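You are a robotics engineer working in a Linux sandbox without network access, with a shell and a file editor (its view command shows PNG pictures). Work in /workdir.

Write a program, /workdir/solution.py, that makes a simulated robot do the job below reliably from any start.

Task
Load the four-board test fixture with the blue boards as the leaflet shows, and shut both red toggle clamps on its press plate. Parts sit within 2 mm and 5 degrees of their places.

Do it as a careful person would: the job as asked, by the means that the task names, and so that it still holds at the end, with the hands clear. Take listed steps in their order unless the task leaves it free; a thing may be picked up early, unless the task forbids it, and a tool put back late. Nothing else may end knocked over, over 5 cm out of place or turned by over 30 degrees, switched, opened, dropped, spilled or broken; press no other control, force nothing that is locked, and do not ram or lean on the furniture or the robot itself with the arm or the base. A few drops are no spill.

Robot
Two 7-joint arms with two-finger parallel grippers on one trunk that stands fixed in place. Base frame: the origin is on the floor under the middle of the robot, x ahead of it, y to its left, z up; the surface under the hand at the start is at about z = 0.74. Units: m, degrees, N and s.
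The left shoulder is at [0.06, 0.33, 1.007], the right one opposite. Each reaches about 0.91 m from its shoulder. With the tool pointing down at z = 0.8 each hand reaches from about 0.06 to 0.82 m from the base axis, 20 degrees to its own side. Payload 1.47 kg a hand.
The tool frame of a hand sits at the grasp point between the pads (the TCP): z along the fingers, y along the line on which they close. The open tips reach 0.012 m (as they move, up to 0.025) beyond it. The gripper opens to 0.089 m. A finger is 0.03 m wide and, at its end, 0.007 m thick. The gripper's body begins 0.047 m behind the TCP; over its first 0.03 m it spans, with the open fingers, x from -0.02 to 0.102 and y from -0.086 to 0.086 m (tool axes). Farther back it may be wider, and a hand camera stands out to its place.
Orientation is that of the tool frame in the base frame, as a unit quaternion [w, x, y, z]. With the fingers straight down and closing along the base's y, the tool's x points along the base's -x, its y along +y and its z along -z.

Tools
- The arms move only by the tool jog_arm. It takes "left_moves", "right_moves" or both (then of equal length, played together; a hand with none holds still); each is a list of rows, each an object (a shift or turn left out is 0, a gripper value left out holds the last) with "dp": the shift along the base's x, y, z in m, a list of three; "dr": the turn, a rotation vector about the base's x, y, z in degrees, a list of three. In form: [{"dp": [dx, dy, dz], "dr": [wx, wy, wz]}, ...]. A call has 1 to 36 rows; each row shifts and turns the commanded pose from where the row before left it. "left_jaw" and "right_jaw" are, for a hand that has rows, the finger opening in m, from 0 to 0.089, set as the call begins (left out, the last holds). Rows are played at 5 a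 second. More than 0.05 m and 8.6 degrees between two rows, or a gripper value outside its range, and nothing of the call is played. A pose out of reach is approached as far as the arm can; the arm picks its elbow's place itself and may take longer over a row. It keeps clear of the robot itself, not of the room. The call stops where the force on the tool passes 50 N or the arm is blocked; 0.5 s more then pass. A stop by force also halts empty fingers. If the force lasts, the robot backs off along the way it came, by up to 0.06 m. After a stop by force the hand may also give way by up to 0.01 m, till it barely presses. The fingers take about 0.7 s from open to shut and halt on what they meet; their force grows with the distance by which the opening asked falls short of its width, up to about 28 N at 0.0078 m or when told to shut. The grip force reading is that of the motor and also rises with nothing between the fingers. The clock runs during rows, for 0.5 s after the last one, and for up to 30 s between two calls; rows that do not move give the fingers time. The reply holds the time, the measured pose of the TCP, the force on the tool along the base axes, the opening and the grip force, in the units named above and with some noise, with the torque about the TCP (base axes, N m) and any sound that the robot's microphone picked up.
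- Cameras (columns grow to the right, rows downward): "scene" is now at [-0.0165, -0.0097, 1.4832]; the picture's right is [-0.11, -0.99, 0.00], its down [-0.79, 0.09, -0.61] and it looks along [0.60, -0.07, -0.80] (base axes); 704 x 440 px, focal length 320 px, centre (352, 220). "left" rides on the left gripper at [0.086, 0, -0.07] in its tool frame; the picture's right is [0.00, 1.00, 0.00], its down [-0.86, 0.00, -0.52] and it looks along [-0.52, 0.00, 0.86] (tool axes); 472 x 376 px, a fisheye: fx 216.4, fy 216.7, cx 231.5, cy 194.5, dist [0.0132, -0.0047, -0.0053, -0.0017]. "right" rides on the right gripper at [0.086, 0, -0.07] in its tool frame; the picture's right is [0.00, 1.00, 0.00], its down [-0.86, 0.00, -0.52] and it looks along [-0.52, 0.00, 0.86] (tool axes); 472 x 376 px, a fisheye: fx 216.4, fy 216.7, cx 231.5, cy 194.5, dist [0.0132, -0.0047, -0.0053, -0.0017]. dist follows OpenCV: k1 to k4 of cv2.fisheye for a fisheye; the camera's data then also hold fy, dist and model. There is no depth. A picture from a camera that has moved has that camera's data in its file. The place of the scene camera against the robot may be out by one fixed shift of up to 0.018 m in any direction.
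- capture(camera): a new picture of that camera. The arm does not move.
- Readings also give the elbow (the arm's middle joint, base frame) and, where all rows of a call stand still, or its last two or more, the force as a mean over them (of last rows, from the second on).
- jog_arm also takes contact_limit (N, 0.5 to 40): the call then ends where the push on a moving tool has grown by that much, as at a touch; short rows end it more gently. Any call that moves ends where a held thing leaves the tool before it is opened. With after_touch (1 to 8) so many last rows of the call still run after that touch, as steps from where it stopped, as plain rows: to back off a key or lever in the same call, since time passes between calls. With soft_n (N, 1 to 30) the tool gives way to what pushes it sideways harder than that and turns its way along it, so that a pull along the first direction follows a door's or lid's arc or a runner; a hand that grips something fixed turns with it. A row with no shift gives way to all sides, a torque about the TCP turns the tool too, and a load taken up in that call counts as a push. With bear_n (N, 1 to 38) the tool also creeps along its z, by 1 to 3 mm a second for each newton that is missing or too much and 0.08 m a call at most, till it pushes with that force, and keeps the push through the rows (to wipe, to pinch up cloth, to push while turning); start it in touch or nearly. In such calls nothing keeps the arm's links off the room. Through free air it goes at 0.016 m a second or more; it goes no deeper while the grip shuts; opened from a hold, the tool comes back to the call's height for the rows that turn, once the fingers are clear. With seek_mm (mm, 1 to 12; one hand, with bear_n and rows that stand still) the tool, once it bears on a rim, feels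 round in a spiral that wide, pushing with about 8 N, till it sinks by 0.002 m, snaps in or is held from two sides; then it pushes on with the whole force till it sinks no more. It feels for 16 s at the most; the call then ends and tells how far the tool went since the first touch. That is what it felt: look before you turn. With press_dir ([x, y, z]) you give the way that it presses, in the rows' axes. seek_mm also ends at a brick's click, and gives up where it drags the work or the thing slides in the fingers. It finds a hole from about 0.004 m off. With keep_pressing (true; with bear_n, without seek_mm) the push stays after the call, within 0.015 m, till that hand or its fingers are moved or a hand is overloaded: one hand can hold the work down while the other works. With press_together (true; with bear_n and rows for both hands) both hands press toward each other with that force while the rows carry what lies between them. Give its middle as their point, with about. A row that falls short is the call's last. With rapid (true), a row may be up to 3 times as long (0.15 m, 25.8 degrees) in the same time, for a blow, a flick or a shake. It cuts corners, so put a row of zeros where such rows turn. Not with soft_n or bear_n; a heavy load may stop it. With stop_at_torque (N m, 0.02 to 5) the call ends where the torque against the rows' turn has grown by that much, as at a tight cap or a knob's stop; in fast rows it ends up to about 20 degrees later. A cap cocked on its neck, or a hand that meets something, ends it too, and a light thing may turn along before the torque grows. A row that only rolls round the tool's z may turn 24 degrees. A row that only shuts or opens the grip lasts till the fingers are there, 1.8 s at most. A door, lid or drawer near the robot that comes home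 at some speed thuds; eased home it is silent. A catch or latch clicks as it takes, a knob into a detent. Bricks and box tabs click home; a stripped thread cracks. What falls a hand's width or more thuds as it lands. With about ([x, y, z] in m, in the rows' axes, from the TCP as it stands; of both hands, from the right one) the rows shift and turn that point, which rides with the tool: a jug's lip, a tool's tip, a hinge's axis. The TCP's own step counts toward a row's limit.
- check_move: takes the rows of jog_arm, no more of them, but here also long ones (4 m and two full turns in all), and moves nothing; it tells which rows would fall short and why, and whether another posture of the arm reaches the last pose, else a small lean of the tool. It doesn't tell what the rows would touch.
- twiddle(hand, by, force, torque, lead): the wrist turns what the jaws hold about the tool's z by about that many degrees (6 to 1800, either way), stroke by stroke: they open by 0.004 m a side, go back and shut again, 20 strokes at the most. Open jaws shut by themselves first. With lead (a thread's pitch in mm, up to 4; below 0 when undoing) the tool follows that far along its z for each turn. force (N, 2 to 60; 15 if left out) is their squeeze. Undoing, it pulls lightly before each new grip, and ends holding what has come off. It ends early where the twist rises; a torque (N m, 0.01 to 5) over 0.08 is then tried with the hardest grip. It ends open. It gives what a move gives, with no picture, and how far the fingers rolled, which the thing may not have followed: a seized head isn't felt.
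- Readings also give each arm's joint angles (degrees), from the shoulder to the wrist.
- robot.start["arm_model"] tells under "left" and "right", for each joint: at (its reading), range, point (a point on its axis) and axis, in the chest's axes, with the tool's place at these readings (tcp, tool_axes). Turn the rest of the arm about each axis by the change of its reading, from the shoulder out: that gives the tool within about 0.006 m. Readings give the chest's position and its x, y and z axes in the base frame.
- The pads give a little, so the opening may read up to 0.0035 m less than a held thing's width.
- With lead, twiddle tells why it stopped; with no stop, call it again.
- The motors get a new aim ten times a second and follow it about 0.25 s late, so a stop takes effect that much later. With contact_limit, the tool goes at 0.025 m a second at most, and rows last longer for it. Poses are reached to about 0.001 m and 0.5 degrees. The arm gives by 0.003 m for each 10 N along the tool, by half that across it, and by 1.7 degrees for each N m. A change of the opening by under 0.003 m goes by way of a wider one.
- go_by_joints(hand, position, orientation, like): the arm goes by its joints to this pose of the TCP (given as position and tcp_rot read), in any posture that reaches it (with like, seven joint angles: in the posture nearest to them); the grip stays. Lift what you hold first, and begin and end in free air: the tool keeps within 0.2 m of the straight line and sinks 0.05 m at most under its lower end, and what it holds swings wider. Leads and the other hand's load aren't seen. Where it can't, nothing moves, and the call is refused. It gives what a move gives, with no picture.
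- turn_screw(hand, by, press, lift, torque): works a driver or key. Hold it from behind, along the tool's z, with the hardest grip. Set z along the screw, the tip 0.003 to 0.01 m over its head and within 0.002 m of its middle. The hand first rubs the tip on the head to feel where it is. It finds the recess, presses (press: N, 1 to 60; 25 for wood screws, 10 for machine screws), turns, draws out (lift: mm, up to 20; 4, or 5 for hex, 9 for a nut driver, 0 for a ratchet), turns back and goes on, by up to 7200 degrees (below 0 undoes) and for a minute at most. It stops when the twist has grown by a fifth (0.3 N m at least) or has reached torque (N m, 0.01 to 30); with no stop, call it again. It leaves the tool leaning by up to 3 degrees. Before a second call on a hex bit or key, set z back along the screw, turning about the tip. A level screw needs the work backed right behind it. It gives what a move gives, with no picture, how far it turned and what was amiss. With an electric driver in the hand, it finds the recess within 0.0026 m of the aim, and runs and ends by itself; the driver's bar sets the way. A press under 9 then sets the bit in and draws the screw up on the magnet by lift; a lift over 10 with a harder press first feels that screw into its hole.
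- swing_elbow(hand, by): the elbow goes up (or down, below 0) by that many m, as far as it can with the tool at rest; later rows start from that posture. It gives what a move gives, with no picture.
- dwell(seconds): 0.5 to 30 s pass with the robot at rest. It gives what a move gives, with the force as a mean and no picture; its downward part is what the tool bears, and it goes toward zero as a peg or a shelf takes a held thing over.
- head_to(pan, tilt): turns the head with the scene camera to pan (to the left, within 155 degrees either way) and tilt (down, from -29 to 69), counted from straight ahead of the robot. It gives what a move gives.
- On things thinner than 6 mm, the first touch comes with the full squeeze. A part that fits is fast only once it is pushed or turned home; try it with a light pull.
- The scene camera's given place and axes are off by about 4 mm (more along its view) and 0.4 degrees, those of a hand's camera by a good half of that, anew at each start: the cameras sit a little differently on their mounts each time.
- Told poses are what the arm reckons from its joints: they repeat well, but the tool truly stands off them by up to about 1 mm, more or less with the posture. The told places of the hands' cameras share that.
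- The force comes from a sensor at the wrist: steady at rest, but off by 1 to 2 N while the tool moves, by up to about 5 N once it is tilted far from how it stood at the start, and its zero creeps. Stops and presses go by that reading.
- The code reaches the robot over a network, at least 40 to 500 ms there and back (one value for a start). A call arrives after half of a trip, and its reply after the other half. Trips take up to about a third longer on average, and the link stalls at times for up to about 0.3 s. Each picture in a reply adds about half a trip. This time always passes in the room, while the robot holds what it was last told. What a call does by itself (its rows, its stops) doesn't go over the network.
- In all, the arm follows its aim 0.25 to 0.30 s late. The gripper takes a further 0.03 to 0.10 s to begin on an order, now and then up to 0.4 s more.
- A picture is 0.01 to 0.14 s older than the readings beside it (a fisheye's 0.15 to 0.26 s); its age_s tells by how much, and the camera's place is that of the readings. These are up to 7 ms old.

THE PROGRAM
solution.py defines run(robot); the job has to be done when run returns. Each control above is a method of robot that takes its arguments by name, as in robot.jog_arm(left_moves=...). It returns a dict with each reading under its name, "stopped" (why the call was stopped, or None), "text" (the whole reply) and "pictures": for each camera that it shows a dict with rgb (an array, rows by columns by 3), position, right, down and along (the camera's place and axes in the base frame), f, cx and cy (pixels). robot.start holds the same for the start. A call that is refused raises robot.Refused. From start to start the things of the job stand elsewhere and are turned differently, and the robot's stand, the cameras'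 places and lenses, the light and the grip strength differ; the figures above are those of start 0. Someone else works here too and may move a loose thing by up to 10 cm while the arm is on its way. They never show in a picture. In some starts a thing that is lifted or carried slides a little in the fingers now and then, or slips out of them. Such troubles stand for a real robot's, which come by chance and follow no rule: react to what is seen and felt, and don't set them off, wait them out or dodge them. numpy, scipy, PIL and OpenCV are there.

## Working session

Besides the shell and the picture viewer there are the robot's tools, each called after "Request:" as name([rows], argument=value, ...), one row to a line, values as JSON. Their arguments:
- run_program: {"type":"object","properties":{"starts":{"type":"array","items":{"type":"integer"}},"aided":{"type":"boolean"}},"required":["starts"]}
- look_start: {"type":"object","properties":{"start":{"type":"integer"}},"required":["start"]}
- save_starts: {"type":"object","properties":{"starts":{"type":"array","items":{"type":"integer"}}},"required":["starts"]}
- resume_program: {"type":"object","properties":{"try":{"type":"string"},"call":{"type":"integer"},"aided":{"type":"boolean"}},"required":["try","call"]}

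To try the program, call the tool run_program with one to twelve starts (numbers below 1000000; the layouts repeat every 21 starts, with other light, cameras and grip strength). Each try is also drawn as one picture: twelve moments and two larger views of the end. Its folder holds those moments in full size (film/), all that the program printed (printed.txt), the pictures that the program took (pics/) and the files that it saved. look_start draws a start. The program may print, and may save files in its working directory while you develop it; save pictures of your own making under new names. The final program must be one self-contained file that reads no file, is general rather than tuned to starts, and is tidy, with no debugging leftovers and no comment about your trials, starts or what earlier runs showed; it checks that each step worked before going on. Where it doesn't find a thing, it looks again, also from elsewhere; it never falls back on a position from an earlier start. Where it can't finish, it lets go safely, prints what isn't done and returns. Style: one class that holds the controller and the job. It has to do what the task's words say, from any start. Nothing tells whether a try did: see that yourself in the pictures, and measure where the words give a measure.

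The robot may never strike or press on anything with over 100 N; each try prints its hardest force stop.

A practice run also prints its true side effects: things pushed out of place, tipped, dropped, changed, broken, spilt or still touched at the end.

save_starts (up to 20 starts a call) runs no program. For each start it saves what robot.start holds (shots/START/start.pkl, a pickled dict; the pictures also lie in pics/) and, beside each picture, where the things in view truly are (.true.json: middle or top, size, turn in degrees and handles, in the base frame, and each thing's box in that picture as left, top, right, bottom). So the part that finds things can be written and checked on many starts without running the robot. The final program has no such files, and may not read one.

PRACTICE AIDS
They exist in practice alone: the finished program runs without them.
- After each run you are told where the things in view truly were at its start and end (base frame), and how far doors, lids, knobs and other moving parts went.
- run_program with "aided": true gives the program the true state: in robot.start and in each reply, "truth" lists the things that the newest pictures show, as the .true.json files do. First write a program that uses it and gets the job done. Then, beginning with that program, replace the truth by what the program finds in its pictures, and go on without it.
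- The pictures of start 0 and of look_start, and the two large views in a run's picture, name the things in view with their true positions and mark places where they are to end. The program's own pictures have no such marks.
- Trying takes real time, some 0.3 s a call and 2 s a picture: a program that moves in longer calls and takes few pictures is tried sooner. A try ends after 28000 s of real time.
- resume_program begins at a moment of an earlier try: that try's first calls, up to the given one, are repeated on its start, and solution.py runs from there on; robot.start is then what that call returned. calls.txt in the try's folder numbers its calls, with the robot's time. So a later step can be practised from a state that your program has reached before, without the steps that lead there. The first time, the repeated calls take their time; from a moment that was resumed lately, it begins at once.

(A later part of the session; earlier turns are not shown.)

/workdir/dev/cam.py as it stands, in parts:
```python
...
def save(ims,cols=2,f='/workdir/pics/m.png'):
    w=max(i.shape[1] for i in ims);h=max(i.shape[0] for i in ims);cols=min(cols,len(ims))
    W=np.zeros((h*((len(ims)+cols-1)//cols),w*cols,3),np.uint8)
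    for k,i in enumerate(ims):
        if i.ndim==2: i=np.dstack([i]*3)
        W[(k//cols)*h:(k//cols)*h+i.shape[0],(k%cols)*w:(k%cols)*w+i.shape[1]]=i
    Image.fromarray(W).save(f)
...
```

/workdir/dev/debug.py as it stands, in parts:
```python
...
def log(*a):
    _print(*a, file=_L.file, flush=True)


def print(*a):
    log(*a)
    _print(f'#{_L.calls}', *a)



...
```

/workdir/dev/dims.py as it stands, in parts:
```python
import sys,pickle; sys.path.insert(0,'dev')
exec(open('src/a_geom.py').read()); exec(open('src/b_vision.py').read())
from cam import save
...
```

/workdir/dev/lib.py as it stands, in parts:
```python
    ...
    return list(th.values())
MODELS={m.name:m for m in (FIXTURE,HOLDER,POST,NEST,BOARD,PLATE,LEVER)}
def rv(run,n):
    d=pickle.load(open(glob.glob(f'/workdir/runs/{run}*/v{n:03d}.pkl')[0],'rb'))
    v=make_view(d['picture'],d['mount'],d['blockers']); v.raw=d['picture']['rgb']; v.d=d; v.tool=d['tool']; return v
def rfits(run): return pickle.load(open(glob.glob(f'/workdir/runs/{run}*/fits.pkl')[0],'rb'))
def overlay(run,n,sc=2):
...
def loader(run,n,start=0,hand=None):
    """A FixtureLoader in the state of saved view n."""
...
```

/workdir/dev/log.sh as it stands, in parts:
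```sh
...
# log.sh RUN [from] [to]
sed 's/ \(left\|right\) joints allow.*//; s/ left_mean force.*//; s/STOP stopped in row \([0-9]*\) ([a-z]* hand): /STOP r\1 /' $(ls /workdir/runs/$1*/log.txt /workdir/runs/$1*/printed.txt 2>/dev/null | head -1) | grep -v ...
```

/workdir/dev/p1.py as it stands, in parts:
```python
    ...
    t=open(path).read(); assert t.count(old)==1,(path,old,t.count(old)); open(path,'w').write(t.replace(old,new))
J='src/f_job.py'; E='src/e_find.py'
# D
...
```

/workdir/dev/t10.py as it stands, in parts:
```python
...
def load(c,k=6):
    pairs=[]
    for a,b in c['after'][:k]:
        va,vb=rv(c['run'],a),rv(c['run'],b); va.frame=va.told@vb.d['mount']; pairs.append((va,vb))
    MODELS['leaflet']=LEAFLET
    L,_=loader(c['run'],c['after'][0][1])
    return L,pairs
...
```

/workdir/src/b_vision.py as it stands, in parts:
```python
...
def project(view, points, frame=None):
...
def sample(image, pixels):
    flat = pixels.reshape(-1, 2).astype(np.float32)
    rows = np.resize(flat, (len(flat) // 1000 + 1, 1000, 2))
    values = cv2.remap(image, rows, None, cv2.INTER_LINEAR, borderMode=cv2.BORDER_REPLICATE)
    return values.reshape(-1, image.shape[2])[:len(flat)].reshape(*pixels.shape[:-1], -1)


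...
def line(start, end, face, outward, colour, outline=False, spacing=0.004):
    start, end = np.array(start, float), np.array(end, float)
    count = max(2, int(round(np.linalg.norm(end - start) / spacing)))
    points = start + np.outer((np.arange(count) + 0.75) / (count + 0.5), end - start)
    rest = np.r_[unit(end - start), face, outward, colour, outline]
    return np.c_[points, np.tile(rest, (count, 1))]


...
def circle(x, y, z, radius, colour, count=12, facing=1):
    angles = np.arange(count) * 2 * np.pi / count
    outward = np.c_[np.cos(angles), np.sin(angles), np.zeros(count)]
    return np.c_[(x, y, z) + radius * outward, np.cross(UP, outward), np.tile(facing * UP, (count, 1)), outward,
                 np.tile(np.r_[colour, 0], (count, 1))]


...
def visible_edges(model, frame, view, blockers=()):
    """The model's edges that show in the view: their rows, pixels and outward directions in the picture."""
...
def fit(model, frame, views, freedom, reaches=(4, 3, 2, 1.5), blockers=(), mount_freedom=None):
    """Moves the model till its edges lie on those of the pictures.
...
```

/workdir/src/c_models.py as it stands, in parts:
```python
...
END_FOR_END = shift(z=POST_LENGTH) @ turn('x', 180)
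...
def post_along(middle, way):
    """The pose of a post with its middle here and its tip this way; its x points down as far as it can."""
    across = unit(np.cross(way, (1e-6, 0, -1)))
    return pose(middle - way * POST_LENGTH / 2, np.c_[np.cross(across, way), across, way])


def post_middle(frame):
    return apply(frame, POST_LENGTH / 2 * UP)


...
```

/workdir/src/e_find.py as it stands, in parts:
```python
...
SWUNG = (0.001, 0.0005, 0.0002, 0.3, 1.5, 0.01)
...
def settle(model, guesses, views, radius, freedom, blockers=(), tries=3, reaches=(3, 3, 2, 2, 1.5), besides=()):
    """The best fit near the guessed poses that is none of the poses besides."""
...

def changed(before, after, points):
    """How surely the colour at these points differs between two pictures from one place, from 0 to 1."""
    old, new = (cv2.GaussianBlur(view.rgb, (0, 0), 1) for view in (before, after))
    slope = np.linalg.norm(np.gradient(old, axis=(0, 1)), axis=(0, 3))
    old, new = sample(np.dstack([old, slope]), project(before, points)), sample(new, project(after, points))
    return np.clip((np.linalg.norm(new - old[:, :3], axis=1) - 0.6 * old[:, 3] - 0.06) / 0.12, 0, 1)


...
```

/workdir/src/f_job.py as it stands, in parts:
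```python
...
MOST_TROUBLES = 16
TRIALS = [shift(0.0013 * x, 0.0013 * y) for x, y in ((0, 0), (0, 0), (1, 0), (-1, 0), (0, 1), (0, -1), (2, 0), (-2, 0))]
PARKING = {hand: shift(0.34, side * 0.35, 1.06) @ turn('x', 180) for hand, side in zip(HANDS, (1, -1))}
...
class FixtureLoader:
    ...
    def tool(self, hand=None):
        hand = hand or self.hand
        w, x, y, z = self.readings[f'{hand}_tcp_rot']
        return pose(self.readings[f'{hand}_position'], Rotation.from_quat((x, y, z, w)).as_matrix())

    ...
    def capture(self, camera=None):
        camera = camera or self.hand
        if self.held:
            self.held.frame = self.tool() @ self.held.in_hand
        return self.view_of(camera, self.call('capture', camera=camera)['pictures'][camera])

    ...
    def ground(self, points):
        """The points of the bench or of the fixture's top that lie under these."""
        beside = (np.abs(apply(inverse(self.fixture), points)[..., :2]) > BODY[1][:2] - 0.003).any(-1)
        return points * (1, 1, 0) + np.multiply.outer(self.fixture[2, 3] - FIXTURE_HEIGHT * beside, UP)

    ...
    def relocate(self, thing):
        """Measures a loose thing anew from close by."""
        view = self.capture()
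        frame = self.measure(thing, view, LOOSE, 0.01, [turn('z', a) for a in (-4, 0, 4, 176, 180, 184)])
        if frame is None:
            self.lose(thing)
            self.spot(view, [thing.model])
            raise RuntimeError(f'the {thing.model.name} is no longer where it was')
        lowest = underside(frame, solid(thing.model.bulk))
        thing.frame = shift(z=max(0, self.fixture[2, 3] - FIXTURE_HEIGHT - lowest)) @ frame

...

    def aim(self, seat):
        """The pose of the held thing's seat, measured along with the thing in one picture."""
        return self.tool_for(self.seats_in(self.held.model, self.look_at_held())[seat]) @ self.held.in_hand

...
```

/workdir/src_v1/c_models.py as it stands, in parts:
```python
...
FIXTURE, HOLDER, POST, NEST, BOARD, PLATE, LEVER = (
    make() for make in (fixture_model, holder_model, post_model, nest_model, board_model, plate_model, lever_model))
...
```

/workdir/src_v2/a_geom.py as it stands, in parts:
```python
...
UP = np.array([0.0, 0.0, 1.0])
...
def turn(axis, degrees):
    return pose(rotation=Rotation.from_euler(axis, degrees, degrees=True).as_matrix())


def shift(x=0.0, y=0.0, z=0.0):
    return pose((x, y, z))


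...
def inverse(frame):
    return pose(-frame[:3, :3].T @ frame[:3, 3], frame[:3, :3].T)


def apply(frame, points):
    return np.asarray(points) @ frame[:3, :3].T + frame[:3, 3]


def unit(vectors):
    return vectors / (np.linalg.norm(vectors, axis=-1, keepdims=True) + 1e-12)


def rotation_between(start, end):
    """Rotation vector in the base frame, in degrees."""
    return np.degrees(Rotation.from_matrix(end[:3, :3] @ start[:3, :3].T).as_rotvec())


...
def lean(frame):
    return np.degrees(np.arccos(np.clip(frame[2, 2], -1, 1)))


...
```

Request:
run_program(starts=[1,3,6,10,12,15])

```text
start 1: the program ran to its end; ended at 542 s after 215 calls; force stops 0; side effects: none; picture: runs/019_start1/film.png
truly, at the start (base frame, m): guide post middle [0.758, -0.275, 0.78], turned 90.0 degrees; guide post middle [0.758, -0.325, 0.78], turned 90.0 degrees; probe nest middle [0.525, 0.39, 0.752], turned 158.0 degrees; timer board middle [0.564, 0.221, 0.749], turned -91.0 degrees; timer board middle [0.358, -0.006, 0.749], turned 8.0 degrees; timer board middle [0.649, 0.233, 0.749], turned -17.0 degrees; timer board middle [0.496, -0.04, 0.758], turned -130.0 degrees; press plate middle [0.502, -0.337, 0.772], turned -152.0 degrees; first clamp bar middle [0.638, 0.138, 0.871], turned to 88.0 degrees (shut 0.0, open 88.0); first toggle clamp middle [0.638, 0.178, 0.854], turned to 58.0 degrees (shut 0.0, open 58.0); second clamp bar middle [0.638, -0.138, 0.871], turned to 88.0 degrees (shut 0.0, open 88.0); second toggle clamp middle [0.638, -0.177, 0.854], turned to 58.0 degrees (shut 0.0, open 58.0)
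truly, at the end (base frame, m): guide post middle [0.636, -0.244, 0.745], turned 169.0 degrees; guide post middle [0.69, 0.106, 0.8], turned -115.0 degrees; probe nest middle [0.525, 0.39, 0.752], turned 158.0 degrees; timer board middle [0.564, 0.221, 0.749], turned -91.0 degrees; timer board middle [0.358, -0.006, 0.749], turned 8.0 degrees; timer board middle [0.649, 0.233, 0.749], turned -17.0 degrees; timer board middle [0.496, -0.04, 0.758], turned -130.0 degrees; press plate middle [0.502, -0.337, 0.772], turned -152.0 degrees; first toggle clamp middle [0.638, 0.178, 0.854], turned to 58.0 degrees (shut 0.0, open 58.0); second toggle clamp middle [0.638, -0.177, 0.854], turned to 58.0 degrees (shut 0.0, open 58.0); first clamp bar middle [0.638, 0.138, 0.871], turned to 88.0 degrees (shut 0.0, open 88.0); second clamp bar middle [0.638, -0.138, 0.871], turned to 88.0 degrees (shut 0.0, open 88.0)
truly, parts that move: first clamp bar turns from 0 (shut) to 88 (open) degrees: 88 at the start, 88 to 88 on the way, 88 at the end; first toggle clamp turns from 0 (shut) to 58 (open) degrees: 58 at the start, 58 to 58 on the way, 58 at the end; second clamp bar turns from 0 (shut) to 88 (open) degrees: 88 at the start, 88 to 88 on the way, 88 at the end; second toggle clamp turns from 0 (shut) to 58 (open) degrees: 58 at the start, 58 to 58 on the way, 58 at the end
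#29 SLID 0.0 -5.0 [-4.8  0.   0.2]
#43 SWING v 14 [15.3  0.5  2. ] [ -0.1 -14.2  -0. ]
#54 SWING v 17 [23.4  0.7  4.7] [ -0.2 -20.9  -0. ]
#65 SWING v 20 [22.   1.1  4.2] [ -0.1 -19.5  -0. ]
#76 SWING v 23 [22.4  1.   4.3] [ -0.1 -19.5  -0. ]
#87 SWING v 26 [22.6  1.6  4.4] [ -0.2 -19.5  -0. ]
#98 SWING v 29 [22.7  1.4  4.4] [ -0.3 -19.3  -0. ]
#109 SWING v 32 [22.9  1.4  4.5] [ -0.3 -19.4  -0. ]
#120 SWING v 35 [23.   1.3  4.5] [ -0.4 -19.3  -0.1]
#122 Trouble: the guide post does not go home.
#135 Trouble: the fingers missed the guide post.
#158 SLID 0.011 2.5 [  2.9   0.  -10.9]
#172 SWING v 49 [14.1 -0.  -9. ] [  0.  -13.1   0. ]
#183 SWING v 52 [14.6 -0.1 -8.9] [  0.  -13.3   0. ]
#194 SWING v 55 [15.  -0.1 -8.9] [  0.  -13.5   0. ]
#205 SWING v 58 [  8.2  -0.2 -10.1] [-0.  -6.8  0. ]
#213 Trouble: there is no way to grasp the guide post.
#215 Not done: guide post not in place; probe nest not in place; board not in place; press plate not in place; left clamp not shut; right clamp not shut
#215 cpu 56.287364087

start 3: the program ran to its end; ended at 168 s after 66 calls; force stops 0; side effects: none; picture: runs/019_start3/film.png
truly, at the start (base frame, m): guide post middle [0.758, -0.325, 0.78], turned 90.0 degrees; guide post middle [0.758, -0.375, 0.78], turned 90.0 degrees; probe nest middle [0.558, 0.302, 0.752], turned 18.0 degrees; timer board middle [0.493, 0.047, 0.758], turned -89.0 degrees; timer board middle [0.4, -0.263, 0.749], turned -28.0 degrees; timer board middle [0.404, -0.103, 0.749], turned -155.0 degrees; timer board middle [0.381, 0.043, 0.749], turned 40.0 degrees; press plate middle [0.58, -0.431, 0.772], turned -75.0 degrees; second clamp bar middle [0.638, -0.188, 0.871], turned to 88.0 degrees (shut 0.0, open 88.0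); second toggle clamp middle [0.638, -0.227, 0.854], turned to 58.0 degrees (shut 0.0, open 58.0); first clamp bar middle [0.638, 0.088, 0.871], turned to 88.0 degrees (shut 0.0, open 88.0); first toggle clamp middle [0.638, 0.128, 0.854], turned to 58.0 degrees (shut 0.0, open 58.0)
truly, at the end (base frame, m): guide post middle [0.69, 0.056, 0.8], turned 150.0 degrees; guide post middle [0.69, -0.156, 0.8], turned 90.0 degrees; probe nest middle [0.558, 0.302, 0.752], turned 18.0 degrees; timer board middle [0.493, 0.047, 0.758], turned -89.0 degrees; timer board middle [0.4, -0.263, 0.749], turned -28.0 degrees; timer board middle [0.404, -0.103, 0.749], turned -155.0 degrees; timer board middle [0.381, 0.043, 0.749], turned 40.0 degrees; press plate middle [0.58, -0.431, 0.772], turned -75.0 degrees; second clamp bar middle [0.638, -0.188, 0.871], turned to 88.0 degrees (shut 0.0, open 88.0); second toggle clamp middle [0.638, -0.227, 0.854], turned to 58.0 degrees (shut 0.0, open 58.0); first clamp bar middle [0.638, 0.088, 0.871], turned to 88.0 degrees (shut 0.0, open 88.0); leaflet middle [0.861, 0.026, 0.873], turned -90.0 degrees; first toggle clamp middle [0.638, 0.128, 0.854], turned to 58.0 degrees (shut 0.0, open 58.0)
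truly, parts that move: second clamp bar turns from 0 (shut) to 88 (open) degrees: 88 at the start, 88 to 88 on the way, 88 at the end; second toggle clamp turns from 0 (shut) to 58 (open) degrees: 58 at the start, 58 to 58 on the way, 58 at the end; first clamp bar turns from 0 (shut) to 88 (open) degrees: 88 at the start, 88 to 88 on the way, 88 at the end; first toggle clamp turns from 0 (shut) to 58 (open) degrees: 58 at the start, 58 to 58 on the way, 58 at the end
#29 SLID 0.0 -2.5 [-2.4 -0.   0.1]
#44 SLID 0.011 5.0 [  5.8  -0.  -10.7]
#58 SWING v 18 [  8.1   0.7 -10.2] [-0.  -7.1 -0. ]
#66 The fixture is loaded and both clamps are shut.
#66 cpu 11.812814778

start 6: the program ran to its end; ended at 223 s after 86 calls; force stops 0; side effects: none; picture: runs/019_start6/film.png
truly, at the start (base frame, m): guide post middle [0.808, -0.325, 0.78], turned 90.0 degrees; guide post middle [0.808, -0.375, 0.78], turned 90.0 degrees; probe nest middle [0.661, 0.3, 0.752], turned -42.0 degrees; timer board middle [0.456, 0.066, 0.749], turned -20.0 degrees; timer board middle [0.561, -0.108, 0.757], turned -111.0 degrees; timer board middle [0.44, -0.066, 0.749], turned -161.0 degrees; timer board middle [0.506, -0.236, 0.754], turned -173.0 degrees; press plate middle [0.535, -0.384, 0.772], turned 7.0 degrees; second clamp bar middle [0.688, -0.188, 0.871], turned to 88.0 degrees (shut 0.0, open 88.0); second toggle clamp middle [0.688, -0.227, 0.854], turned to 58.0 degrees (shut 0.0, open 58.0); first clamp bar middle [0.688, 0.088, 0.871], turned to 88.0 degrees (shut 0.0, open 88.0); first toggle clamp middle [0.688, 0.128, 0.854], turned to 58.0 degrees (shut 0.0, open 58.0)
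truly, at the end (base frame, m): guide post middle [0.74, -0.156, 0.8], turned 90.0 degrees; guide post middle [0.74, 0.056, 0.8], turned 134.0 degrees; probe nest middle [0.661, 0.3, 0.752], turned -42.0 degrees; timer board middle [0.456, 0.066, 0.749], turned -20.0 degrees; timer board middle [0.561, -0.108, 0.757], turned -111.0 degrees; timer board middle [0.44, -0.066, 0.749], turned -161.0 degrees; timer board middle [0.506, -0.236, 0.754], turned -173.0 degrees; press plate middle [0.535, -0.384, 0.772], turned 7.0 degrees; second clamp bar middle [0.688, -0.188, 0.871], turned to 88.0 degrees (shut 0.0, open 88.0); second toggle clamp middle [0.688, -0.227, 0.854], turned to 58.0 degrees (shut 0.0, open 58.0); leaflet middle [0.922, -0.03, 0.873], turned -90.0 degrees; first clamp bar middle [0.688, 0.088, 0.871], turned to 88.0 degrees (shut 0.0, open 88.0); first toggle clamp middle [0.688, 0.128, 0.854], turned to 58.0 degrees (shut 0.0, open 58.0)
truly, parts that move: second clamp bar turns from 0 (shut) to 88 (open) degrees: 88 at the start, 88 to 88 on the way, 88 at the end; second toggle clamp turns from 0 (shut) to 58 (open) degrees: 58 at the start, 58 to 58 on the way, 58 at the end; first clamp bar turns from 0 (shut) to 88 (open) degrees: 88 at the start, 88 to 88 on the way, 88 at the end; first toggle clamp turns from 0 (shut) to 58 (open) degrees: 58 at the start, 58 to 58 on the way, 58 at the end
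#28 SLID 0.011 5.0 [  5.8   0.  -10.7]
#42 SWING v 14 [  6.7   0.  -10.7] [ 0.1 -8.3  0. ]
#53 SWING v 17 [  5.    0.2 -11. ] [ 0.3 -7.2  0. ]
#65 SLID 0.0 2.5 [ 2.4 -0.   0.1]
#78 SWING v 24 [ 3.9  0.4 -0.1] [-0.1 -3.9 -0. ]
#86 The fixture is loaded and both clamps are shut.
#86 cpu 12.687472817

start 10: the program ran to its end; ended at 182 s after 82 calls; force stops 0; side effects: none; picture: runs/019_start10/film.png
truly, at the start (base frame, m): guide post middle [0.758, -0.175, 0.78], turned 90.0 degrees; guide post middle [0.758, -0.225, 0.78], turned 90.0 degrees; probe nest middle [0.679, 0.496, 0.752], turned -52.0 degrees; timer board middle [0.377, 0.183, 0.749], turned 159.0 degrees; timer board middle [0.476, 0.353, 0.749], turned -14.0 degrees; timer board middle [0.517, 0.047, 0.755], turned -90.0 degrees; timer board middle [0.476, 0.163, 0.757], turned 114.0 degrees; press plate middle [0.542, -0.226, 0.772], turned -29.0 degrees; second clamp bar middle [0.638, -0.038, 0.871], turned to 88.0 degrees (shut 0.0, open 88.0); first toggle clamp middle [0.638, 0.277, 0.854], turned to 58.0 degrees (shut 0.0, open 58.0); first clamp bar middle [0.638, 0.238, 0.871], turned to 88.0 degrees (shut 0.0, open 88.0); second toggle clamp middle [0.638, -0.077, 0.854], turned to 58.0 degrees (shut 0.0, open 58.0)
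truly, at the end (base frame, m): guide post middle [0.69, 0.206, 0.8], turned 91.0 degrees; guide post middle [0.69, -0.006, 0.8], turned 105.0 degrees; probe nest middle [0.679, 0.496, 0.752], turned -52.0 degrees; timer board middle [0.377, 0.183, 0.749], turned 159.0 degrees; timer board middle [0.476, 0.353, 0.749], turned -14.0 degrees; timer board middle [0.517, 0.047, 0.755], turned -90.0 degrees; timer board middle [0.476, 0.163, 0.757], turned 114.0 degrees; press plate middle [0.542, -0.226, 0.772], turned -29.0 degrees; second clamp bar middle [0.638, -0.038, 0.871], turned to 88.0 degrees (shut 0.0, open 88.0); second toggle clamp middle [0.638, -0.077, 0.854], turned to 58.0 degrees (shut 0.0, open 58.0); leaflet middle [0.855, 0.11, 0.873], turned -86.0 degrees; first clamp bar middle [0.638, 0.238, 0.871], turned to 88.0 degrees (shut 0.0, open 88.0); first toggle clamp middle [0.638, 0.277, 0.854], turned to 58.0 degrees (shut 0.0, open 58.0)
truly, parts that move: second clamp bar turns from 0 (shut) to 88 (open) degrees: 88 at the start, 88 to 88 on the way, 88 at the end; first toggle clamp turns from 0 (shut) to 58 (open) degrees: 58 at the start, 58 to 58 on the way, 58 at the end; first clamp bar turns from 0 (shut) to 88 (open) degrees: 88 at the start, 88 to 88 on the way, 88 at the end; second toggle clamp turns from 0 (shut) to 58 (open) degrees: 58 at the start, 58 to 58 on the way, 58 at the end
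#34 SLID 0.006 2.5 [ 2.7  0.  -5.9]
#48 SWING v 14 [ 3.1  0.  -6.3] [-0.  -2.9 -0. ]
#60 SLID 0.006 -5.0 [-5.3  0.  -5.8]
#74 SWING v 21 [-3.9  0.4 -5.7] [-0.   3.3  0. ]
#82 The fixture is loaded and both clamps are shut.
#82 cpu 12.180432448

start 12: the program ran to its end; ended at 157 s after 69 calls; force stops 0; side effects: none; picture: runs/019_start12/film.png
truly, at the start (base frame, m): guide post middle [0.758, -0.275, 0.78], turned 90.0 degrees; guide post middle [0.758, -0.325, 0.78], turned 90.0 degrees; probe nest middle [0.491, 0.325, 0.752], turned 149.0 degrees; timer board middle [0.412, 0.133, 0.749], turned 120.0 degrees; timer board middle [0.364, -0.061, 0.749], turned -76.0 degrees; timer board middle [0.497, 0.036, 0.758], turned -105.0 degrees; timer board middle [0.436, -0.072, 0.749], turned 91.0 degrees; press plate middle [0.562, -0.342, 0.772], turned -167.0 degrees; first clamp bar middle [0.638, 0.138, 0.871], turned to 88.0 degrees (shut 0.0, open 88.0); first toggle clamp middle [0.638, 0.178, 0.854], turned to 58.0 degrees (shut 0.0, open 58.0); second clamp bar middle [0.638, -0.138, 0.871], turned to 88.0 degrees (shut 0.0, open 88.0); second toggle clamp middle [0.638, -0.177, 0.854], turned to 58.0 degrees (shut 0.0, open 58.0)
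truly, at the end (base frame, m): guide post middle [0.69, 0.106, 0.8], turned 106.0 degrees; guide post middle [0.69, -0.106, 0.8], turned 60.0 degrees; probe nest middle [0.491, 0.325, 0.752], turned 149.0 degrees; timer board middle [0.412, 0.133, 0.749], turned 120.0 degrees; timer board middle [0.364, -0.061, 0.749], turned -76.0 degrees; timer board middle [0.497, 0.036, 0.758], turned -105.0 degrees; timer board middle [0.436, -0.072, 0.749], turned 91.0 degrees; press plate middle [0.562, -0.342, 0.772], turned -167.0 degrees; second clamp bar middle [0.638, -0.138, 0.871], turned to 88.0 degrees (shut 0.0, open 88.0); second toggle clamp middle [0.638, -0.177, 0.854], turned to 58.0 degrees (shut 0.0, open 58.0); leaflet middle [0.866, 0.052, 0.873], turned -90.0 degrees; first clamp bar middle [0.638, 0.138, 0.871], turned to 88.0 degrees (shut 0.0, open 88.0); first toggle clamp middle [0.638, 0.178, 0.854], turned to 58.0 degrees (shut 0.0, open 58.0)
truly, parts that move: first clamp bar turns from 0 (shut) to 88 (open) degrees: 88 at the start, 88 to 88 on the way, 88 at the end; first toggle clamp turns from 0 (shut) to 58 (open) degrees: 58 at the start, 58 to 58 on the way, 58 at the end; second clamp bar turns from 0 (shut) to 88 (open) degrees: 88 at the start, 88 to 88 on the way, 88 at the end; second toggle clamp turns from 0 (shut) to 58 (open) degrees: 58 at the start, 58 to 58 on the way, 58 at the end
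#29 SLID 0.006 0.0 [-0. -0. -6.]
#47 SLID 0.011 -2.5 [ -2.9  -0.  -10.9]
#61 SWING v 18 [ -1.1   0.  -11.2] [ 0.   0.9 -0. ]
#69 The fixture is loaded and both clamps are shut.
#69 cpu 14.765113018

start 15: the program ran to its end; ended at 158 s after 67 calls; force stops 0; side effects: none; picture: runs/019_start15/film.png
truly, at the start (base frame, m): guide post middle [0.808, -0.275, 0.78], turned 90.0 degrees; guide post middle [0.808, -0.325, 0.78], turned 90.0 degrees; probe nest middle [0.549, 0.376, 0.752], turned 114.0 degrees; timer board middle [0.498, 0.117, 0.754], turned -122.0 degrees; timer board middle [0.719, 0.242, 0.749], turned -61.0 degrees; timer board middle [0.549, -0.136, 0.758], turned 14.0 degrees; timer board middle [0.421, -0.107, 0.749], turned -119.0 degrees; press plate middle [0.477, -0.309, 0.772], turned 161.0 degrees; first clamp bar middle [0.688, 0.138, 0.871], turned to 88.0 degrees (shut 0.0, open 88.0); first toggle clamp middle [0.688, 0.177, 0.854], turned to 58.0 degrees (shut 0.0, open 58.0); second clamp bar middle [0.688, -0.138, 0.871], turned to 88.0 degrees (shut 0.0, open 88.0); second toggle clamp middle [0.688, -0.177, 0.854], turned to 58.0 degrees (shut 0.0, open 58.0)
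truly, at the end (base frame, m): guide post middle [0.74, -0.106, 0.8], turned 90.0 degrees; guide post middle [0.74, 0.106, 0.8], turned 120.0 degrees; probe nest middle [0.549, 0.376, 0.752], turned 114.0 degrees; timer board middle [0.498, 0.117, 0.754], turned -122.0 degrees; timer board middle [0.719, 0.242, 0.749], turned -61.0 degrees; timer board middle [0.549, -0.136, 0.758], turned 14.0 degrees; timer board middle [0.421, -0.107, 0.749], turned -119.0 degrees; press plate middle [0.477, -0.309, 0.772], turned 161.0 degrees; second clamp bar middle [0.688, -0.138, 0.871], turned to 88.0 degrees (shut 0.0, open 88.0); second toggle clamp middle [0.688, -0.177, 0.854], turned to 58.0 degrees (shut 0.0, open 58.0); first clamp bar middle [0.688, 0.138, 0.871], turned to 88.0 degrees (shut 0.0, open 88.0); leaflet middle [0.907, 0.133, 0.873], turned -88.0 degrees; first toggle clamp middle [0.688, 0.177, 0.854], turned to 58.0 degrees (shut 0.0, open 58.0)
truly, parts that move: first clamp bar turns from 0 (shut) to 88 (open) degrees: 88 at the start, 88 to 88 on the way, 88 at the end; first toggle clamp turns from 0 (shut) to 58 (open) degrees: 58 at the start, 58 to 58 on the way, 58 at the end; second clamp bar turns from 0 (shut) to 88 (open) degrees: 88 at the start, 88 to 88 on the way, 88 at the end; second toggle clamp turns from 0 (shut) to 58 (open) degrees: 58 at the start, 58 to 58 on the way, 58 at the end
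#28 SLID 0.006 0.0 [ 0.  0. -6.]
#46 SLID 0.006 2.5 [ 2.7  0.  -5.9]
#59 SWING v 18 [ 5.6  0.3 -5.4] [-0.  -6.3 -0. ]
#67 The fixture is loaded and both clamps are shut.
#67 cpu 11.525724178
```

```bash
cd /workdir && cat > dev/t30.py <<'EOF'
exec(open("/workdir/dev/lib.py").read())
CASES=[('019_start1',14),('019_start1',17),('019_start1',49),('019_start1',58),('019_start3',18),('019_start6',14),('019_start6',24),('019_start10',14),('019_start10',21),('019_start12',18),('019_start15',18)]
ims=[]
for r,n in CASES:
    v=rv(r,n); fr=v.tool@v.d['held'][1]
    sc=5; im=cv2.resize((255*np.clip(v.rgb*0.55,0,1)**0.8).astype(np.uint8),None,fx=sc,fy=sc,interpolation=cv2.INTER_CUBIC)
    c=project(v,apply(fr,0.03*UP)); x,y=((c+.5)*sc).astype(int); ims.append(im[y-45*sc:y+45*sc,x-14*sc:x+14*sc])
save(ims,11)
EOF
python dev/t30.py
```

```text
(no output)
```

View /workdir/pics/m.png

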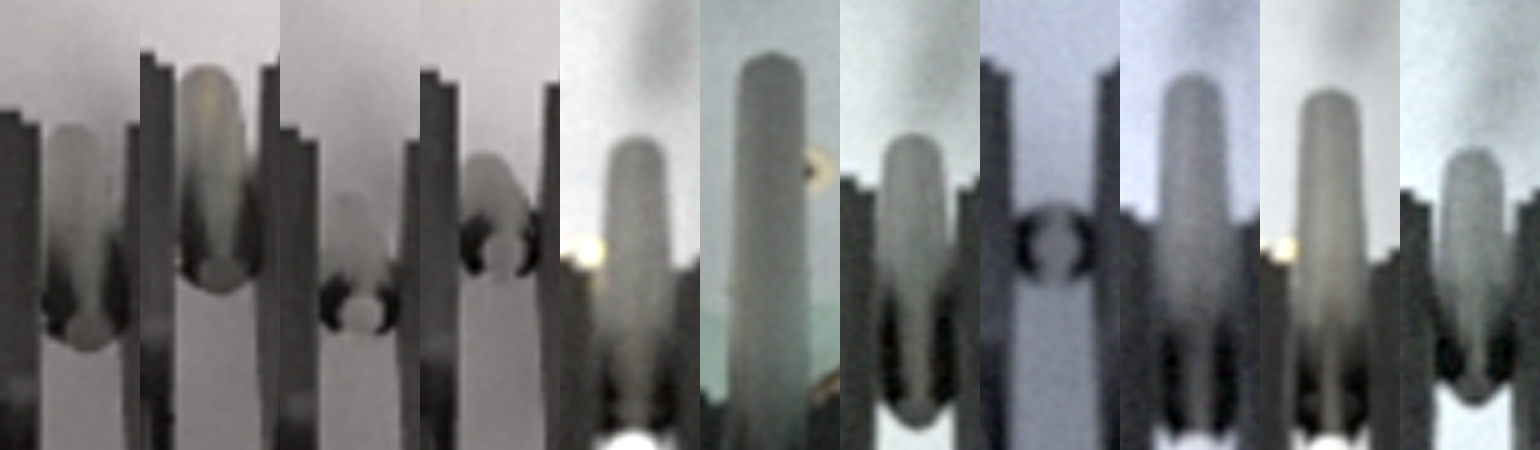

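```bash
cd /workdir && cat > dev/t31.py <<'EOF'
exec(open("/workdir/dev/lib.py").read())
import re
CASES=[]
for d in sorted(glob.glob('runs/019*')):
    CASES+=[(d[5:],int(n)) for n in re.findall(r'SWING v (\d+)',open(d+'/printed.txt').read())]
CASES=[c for c in CASES if c[0]!='019_start1' or c[1] in (14,17,20,49,52,58)]
S=np.arange(-16,26.1,0.5)
ims=[]
for r,n in CASES:
    v=rv(r,n); fr=v.tool@v.d['held'][1]
    grey=cv2.GaussianBlur(v.rgb.mean(2),(0,0),0.8)[...,None]
    R=[];Y=[]
    for s in S:
        f=fr@shift(z=0.058)@turn('y',s)@shift(z=-0.058)
        e,px,ac=visible_edges(POST,f,v); k=(e[:,2]<0.001)
        if k.sum()<4: R.append(np.nan); Y.append(np.nan); continue
        g=lambda t: np.log(sample(grey,px[k]+t*ac[k])).mean()
        R.append(g(1.2)-g(-1.2)-max(0,g(4.4)-g(2))); Y.append(px[k,1].min())
    im=np.full((200,len(S)*3,3),255,np.uint8)
    cv2.line(im,(0,160),(300,160),(0,0,0)); cv2.line(im,(0,140),(300,140),(0,200,0)); cv2.line(im,(96,0),(96,200),(200,200,200))
    for i,x in enumerate(R):
        if np.isfinite(x): cv2.circle(im,(i*3,int(160-x*500)),1,(255,0,0),-1)
    cv2.putText(im,f'{r[9:]} v{n}',(3,14),0,.5,(0,0,0)); im[:,-1]=0; ims.append(im)
save(ims,5)
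EOF
python dev/t31.py
```

```text
(no output)
```

View /workdir/pics/m.png

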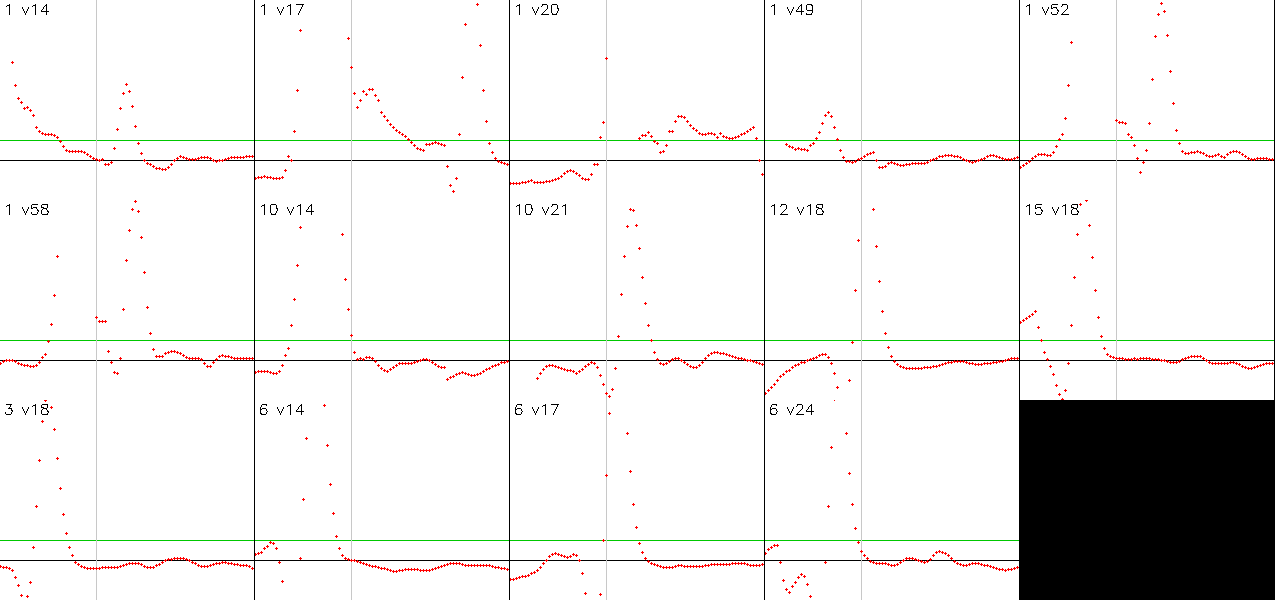

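```bash
cd /workdir && cat > dev/sub.py <<'EOF'
def sub(path,old,new):
    t=open(path).read(); assert t.count(old)==1,(path,old,t.count(old)); open(path,'w').write(t.replace(old,new))
def between(path,start,end,new):
    t=open(path).read(); assert t.count(start)==1,(start,t.count(start)); a=t.index(start); b=t.index(end,a+1) if end else len(t); open(path,'w').write(t[:a]+new+t[b:])
J='src/f_job.py'; E='src/e_find.py'; C='src/c_models.py'; D='src/d_arm.py'; B='src/b_vision.py'; A='src/a_geom.py'
EOF
cat > dev/p2.py <<'EOF'
exec(open('dev/sub.py').read())
sub(E,"def changed(before, after, points):",'''def swung_post(frame, view):
    """The pose of a held post, swung in the fingers so that its end lies on the outermost edge of a darker shape."""
    shade = np.log(cv2.GaussianBlur(view.rgb.mean(2), (0, 0), 0.8) + 0.01)[..., None]
    swings = np.arange(-15, 15.1, 0.25)
    frames = [frame @ shift(z=0.058) @ turn('y', swing) @ shift(z=-0.058) for swing in swings]
    steps, lengths = np.zeros((2, len(frames)))
    for k, swung in enumerate(frames):
        lengths[k] = np.linalg.norm(np.subtract(*project(view, apply(swung, [0 * UP, 0.066 * UP]))))
        edges, pixels, across = visible_edges(POST, swung, view)
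        end = edges[:, 2] < 0.001
        if end.sum() > 3:
            inside, outside, near, far = (sample(shade, (pixels + t * across)[end]).mean() for t in (-1.2, 1.2, 2, 4.4))
            steps[k] = outside - inside - max(0, far - near)
    shown = lengths * ((steps == ndimage.maximum_filter1d(steps, 13)) & (steps > 0.05))
    if shown.max() < 5:
        return frames[np.argmin(np.abs(swings) + 20 * (lengths > 3))]
    return fit(POST, frames[shown.argmax()], [view], SWUNG, (1.5, 1.5)).frame


def changed(before, after, points):''')
between(J,"        view = self.capture()\n        fits = [fit(POST, thing.frame @ shift(z=0.058)","    def aim(self, seat):",'''        view = self.capture()
        thing.in_hand = inverse(self.tool()) @ swung_post(thing.frame, view)

''')
sub(J,"TRIALS = [shift(0.0013 * x, 0.0013 * y) for x, y in ((0, 0), (0, 0), (1, 0), (-1, 0), (0, 1), (0, -1), (2, 0), (-2, 0))]",
"TRIALS = [shift()] * 3 + [shift(*size * turn('z', a)[:2, 0]) for size in (0.0013, 0.0026) for a in (0, 180, 90, 270)]")
EOF
python dev/p2.py; cat > dev/t32.py <<'EOF'
exec(open("/workdir/dev/lib.py").read())
import re
for d in sorted(glob.glob('runs/019*')):
  for n in re.findall(r'SWING v (\d+)',open(d+'/printed.txt').read())[:9]:
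    v=rv(d[5:]+'/',int(n)); fr=v.tool@v.d['held'][1]; t=time.time()
    x=inverse(fr)@swung_post(fr,v); print(d[14:],n,np.round(x[:3,3]*1e3,1),np.round(rotation_between(np.eye(4),x),1),f'{time.time()-t:.1f}')
EOF
sed -i "s#f'/workdir/runs/{run}\*/v#f'/workdir/runs/{run}{\"\" if \"start\" in run else \"*\"}/v#; s#f'/workdir/runs/{run}\*/fits#f'/workdir/runs/{run}{\"\" if \"start\" in run else \"*\"}/fits#" dev/lib.py; python dev/t32.py
```

```text
1 14 [-5.1  0.1  0.2] [-0.   4.6  0. ] 0.2
1 17 [-3.5  0.2  0.1] [-0.   3.8  0. ] 0.1
1 20 [-12.5   0.1   1.4] [ 0.  12.3 -0. ] 0.1
1 23 [-9.7 -0.1  0.8] [-0.  9.  0.] 0.1
1 26 [-10.7   0.2   1. ] [-0.  10.9  0. ] 0.2
1 29 [-10.9  -0.1   1. ] [ 0.   9.8 -0. ] 0.2
1 32 [-10.8   0.2   1. ] [ 0.   9.8 -0. ] 0.1
1 35 [-10.8   0.1   1. ] [-0.   9.7  0. ] 0.1
1 49 [5.6 0.1 0.3] [-0.  -5.2 -0. ] 0.1
10 14 [ 3.  -0.   0.1] [ 0. -3. -0.] 0.1
10 21 [-4.2  0.4  0.2] [-0.   3.8  0. ] 0.1
12 18 [-0.9  0.   0. ] [ 0.   0.8 -0. ] 0.2
15 18 [5.5 0.3 0.3] [-0.  -6.1 -0. ] 0.1
3 18 [8.3 0.7 0.6] [-0.1 -7.5 -0. ] 0.1
6 14 [5.9 0.  0.2] [ 0.1 -7.6  0. ] 0.2
6 17 [-1.8  0.1  0. ] [ 0.1  1.1 -0. ] 0.2
6 24 [3.7 0.4 0.1] [-0.1 -3.8 -0. ] 0.2
```

```bash
cd /workdir && cat > dev/t33.py <<'EOF'
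exec(open("/workdir/dev/lib.py").read())
old=pickle.load(open('dev/examine_cases.pkl','rb')); new=pickle.load(open('dev/examine_new.pkl','rb'))
R=[]
for (r,ns,fr,bl),(_,_,_,_,q,T) in zip(new,old):
    if not T or T[0]>0.015 or lean(fr)<45 or q<0.3: continue
    L,v=loader(r,ns[0]); views=[rv(r,n) for n in ns]
    m,way=post_middle(fr),fr[:3,2]
    a=post_along(L.ground(m)+0.005*UP,unit(way*(1,1,0)))
    b=settle(POST,[shift(*post_middle(a))@turn('z',t)@shift(*-post_middle(a))@a@f for t in (-4,0,4) for f in (shift(),END_FOR_END)],views,0.008,(0.0003,0.003,0.003,3,0.3,0.01),bl,4,(3,2,2,1.5))
    def err(f):
        d=np.array(T[1])-post_middle(f); return np.array([d@f[:3,1],d@f[:3,2]])*1e3
    R.append(np.r_[err(a),err(b.frame)])
    print(r[:3],r[9:],ns[0],np.round(R[-1],1),f'q{b.quality:.2f}',T[1][2])
print(np.sqrt((np.array(R)**2).mean(0)))
EOF
python dev/t33.py
```

```text
Traceback (most recent call last):
  File "/workdir/dev/t33.py", line 6, in <module>
    L,v=loader(r,ns[0]); views=[rv(r,n) for n in ns]
        ~~~~~~^^^^^^^^^
  File "<string>", line 50, in loader
KeyError: 'leaflet'
```

```bash
cd /workdir && sed -i 's/(FIXTURE,HOLDER,POST/(FIXTURE,LEAFLET,HOLDER,POST/' dev/lib.py && python dev/t33.py
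```

```text
014 42 18 [ 2.9 -0.3  0.5 -0. ] q0.46 0.787
014 42 29 [-5.2 -1.5  4.9 -0.4] q0.57 0.745
014 42 51 [3.4 1.  3.6 0.9] q0.50 0.745
014 44 20 [ 5.4 -0.3  6.  -0.1] q0.58 0.745
014 45 20 [0.2 0.6 0.4 0.3] q0.57 0.745
014 45 38 [9.3 3.5 1.7 0.6] q0.57 0.787
014 47 18 [ 3.6 -1.8  3.7 -1.8] q0.48 0.745
014 49 18 [0.6 1.9 1.1 0.4] q0.42 0.745
014 49 28 [-4.6 -2.1  4.3  1. ] q0.42 0.745
014 52 32 [ 2.8 -1.5  1.   0.2] q0.39 0.745
015 42 18 [-3.8  0.3  3.7 -6. ] q0.57 0.745
015 44 37 [-1.3 -0.7  2.4 -1.1] q0.51 0.787
015 46 18 [-0.1  0.8 -1.9 -0.9] q0.55 0.787
015 52 33 [ 2.6 -2.3  3.  -0.8] q0.45 0.745
015 53 18 [ 1.  -0.3  2.1  2.5] q0.54 0.745
015 53 59 [-3.5 -1.8  4.5 -0.2] q0.50 0.745
015 55 18 [-4.2  1.   3.9 -0.7] q0.45 0.787
015 55 34 [-0.5  4.9 -4.9  4.9] q0.51 0.746
015 57 18 [-0.7  1.  -2.8 -1.9] q0.49 0.787
017 42 17 [1.5 4.4 1.9 2.4] q0.52 0.745
017 42 32 [ 2.8 -2.1 -1.  -0.5] q0.52 0.745
017 42 41 [-1.4 -1.  -1.7  0.9] q0.52 0.745
017 42 50 [-2.3  2.  -1.7 -0.3] q0.49 0.745
017 42 59 [ 0.7  3.6 -1.3 -0.5] q0.49 0.745
017 44 34 [-3.6 -0.2 -0.1 -1.2] q0.43 0.787
017 46 17 [-4.4  1.  -4.5  0.8] q0.43 0.787
017 52 30 [-0.2  0.1  3.3  4.6] q0.40 0.755
017 55 17 [-1.2  0.2 -1.3  0.2] q0.49 0.787
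017 57 53 [ 5.1 -3.  -4.4  1.1] q0.55 0.745
[3.4064 2.0086 3.0971 1.9638]
```

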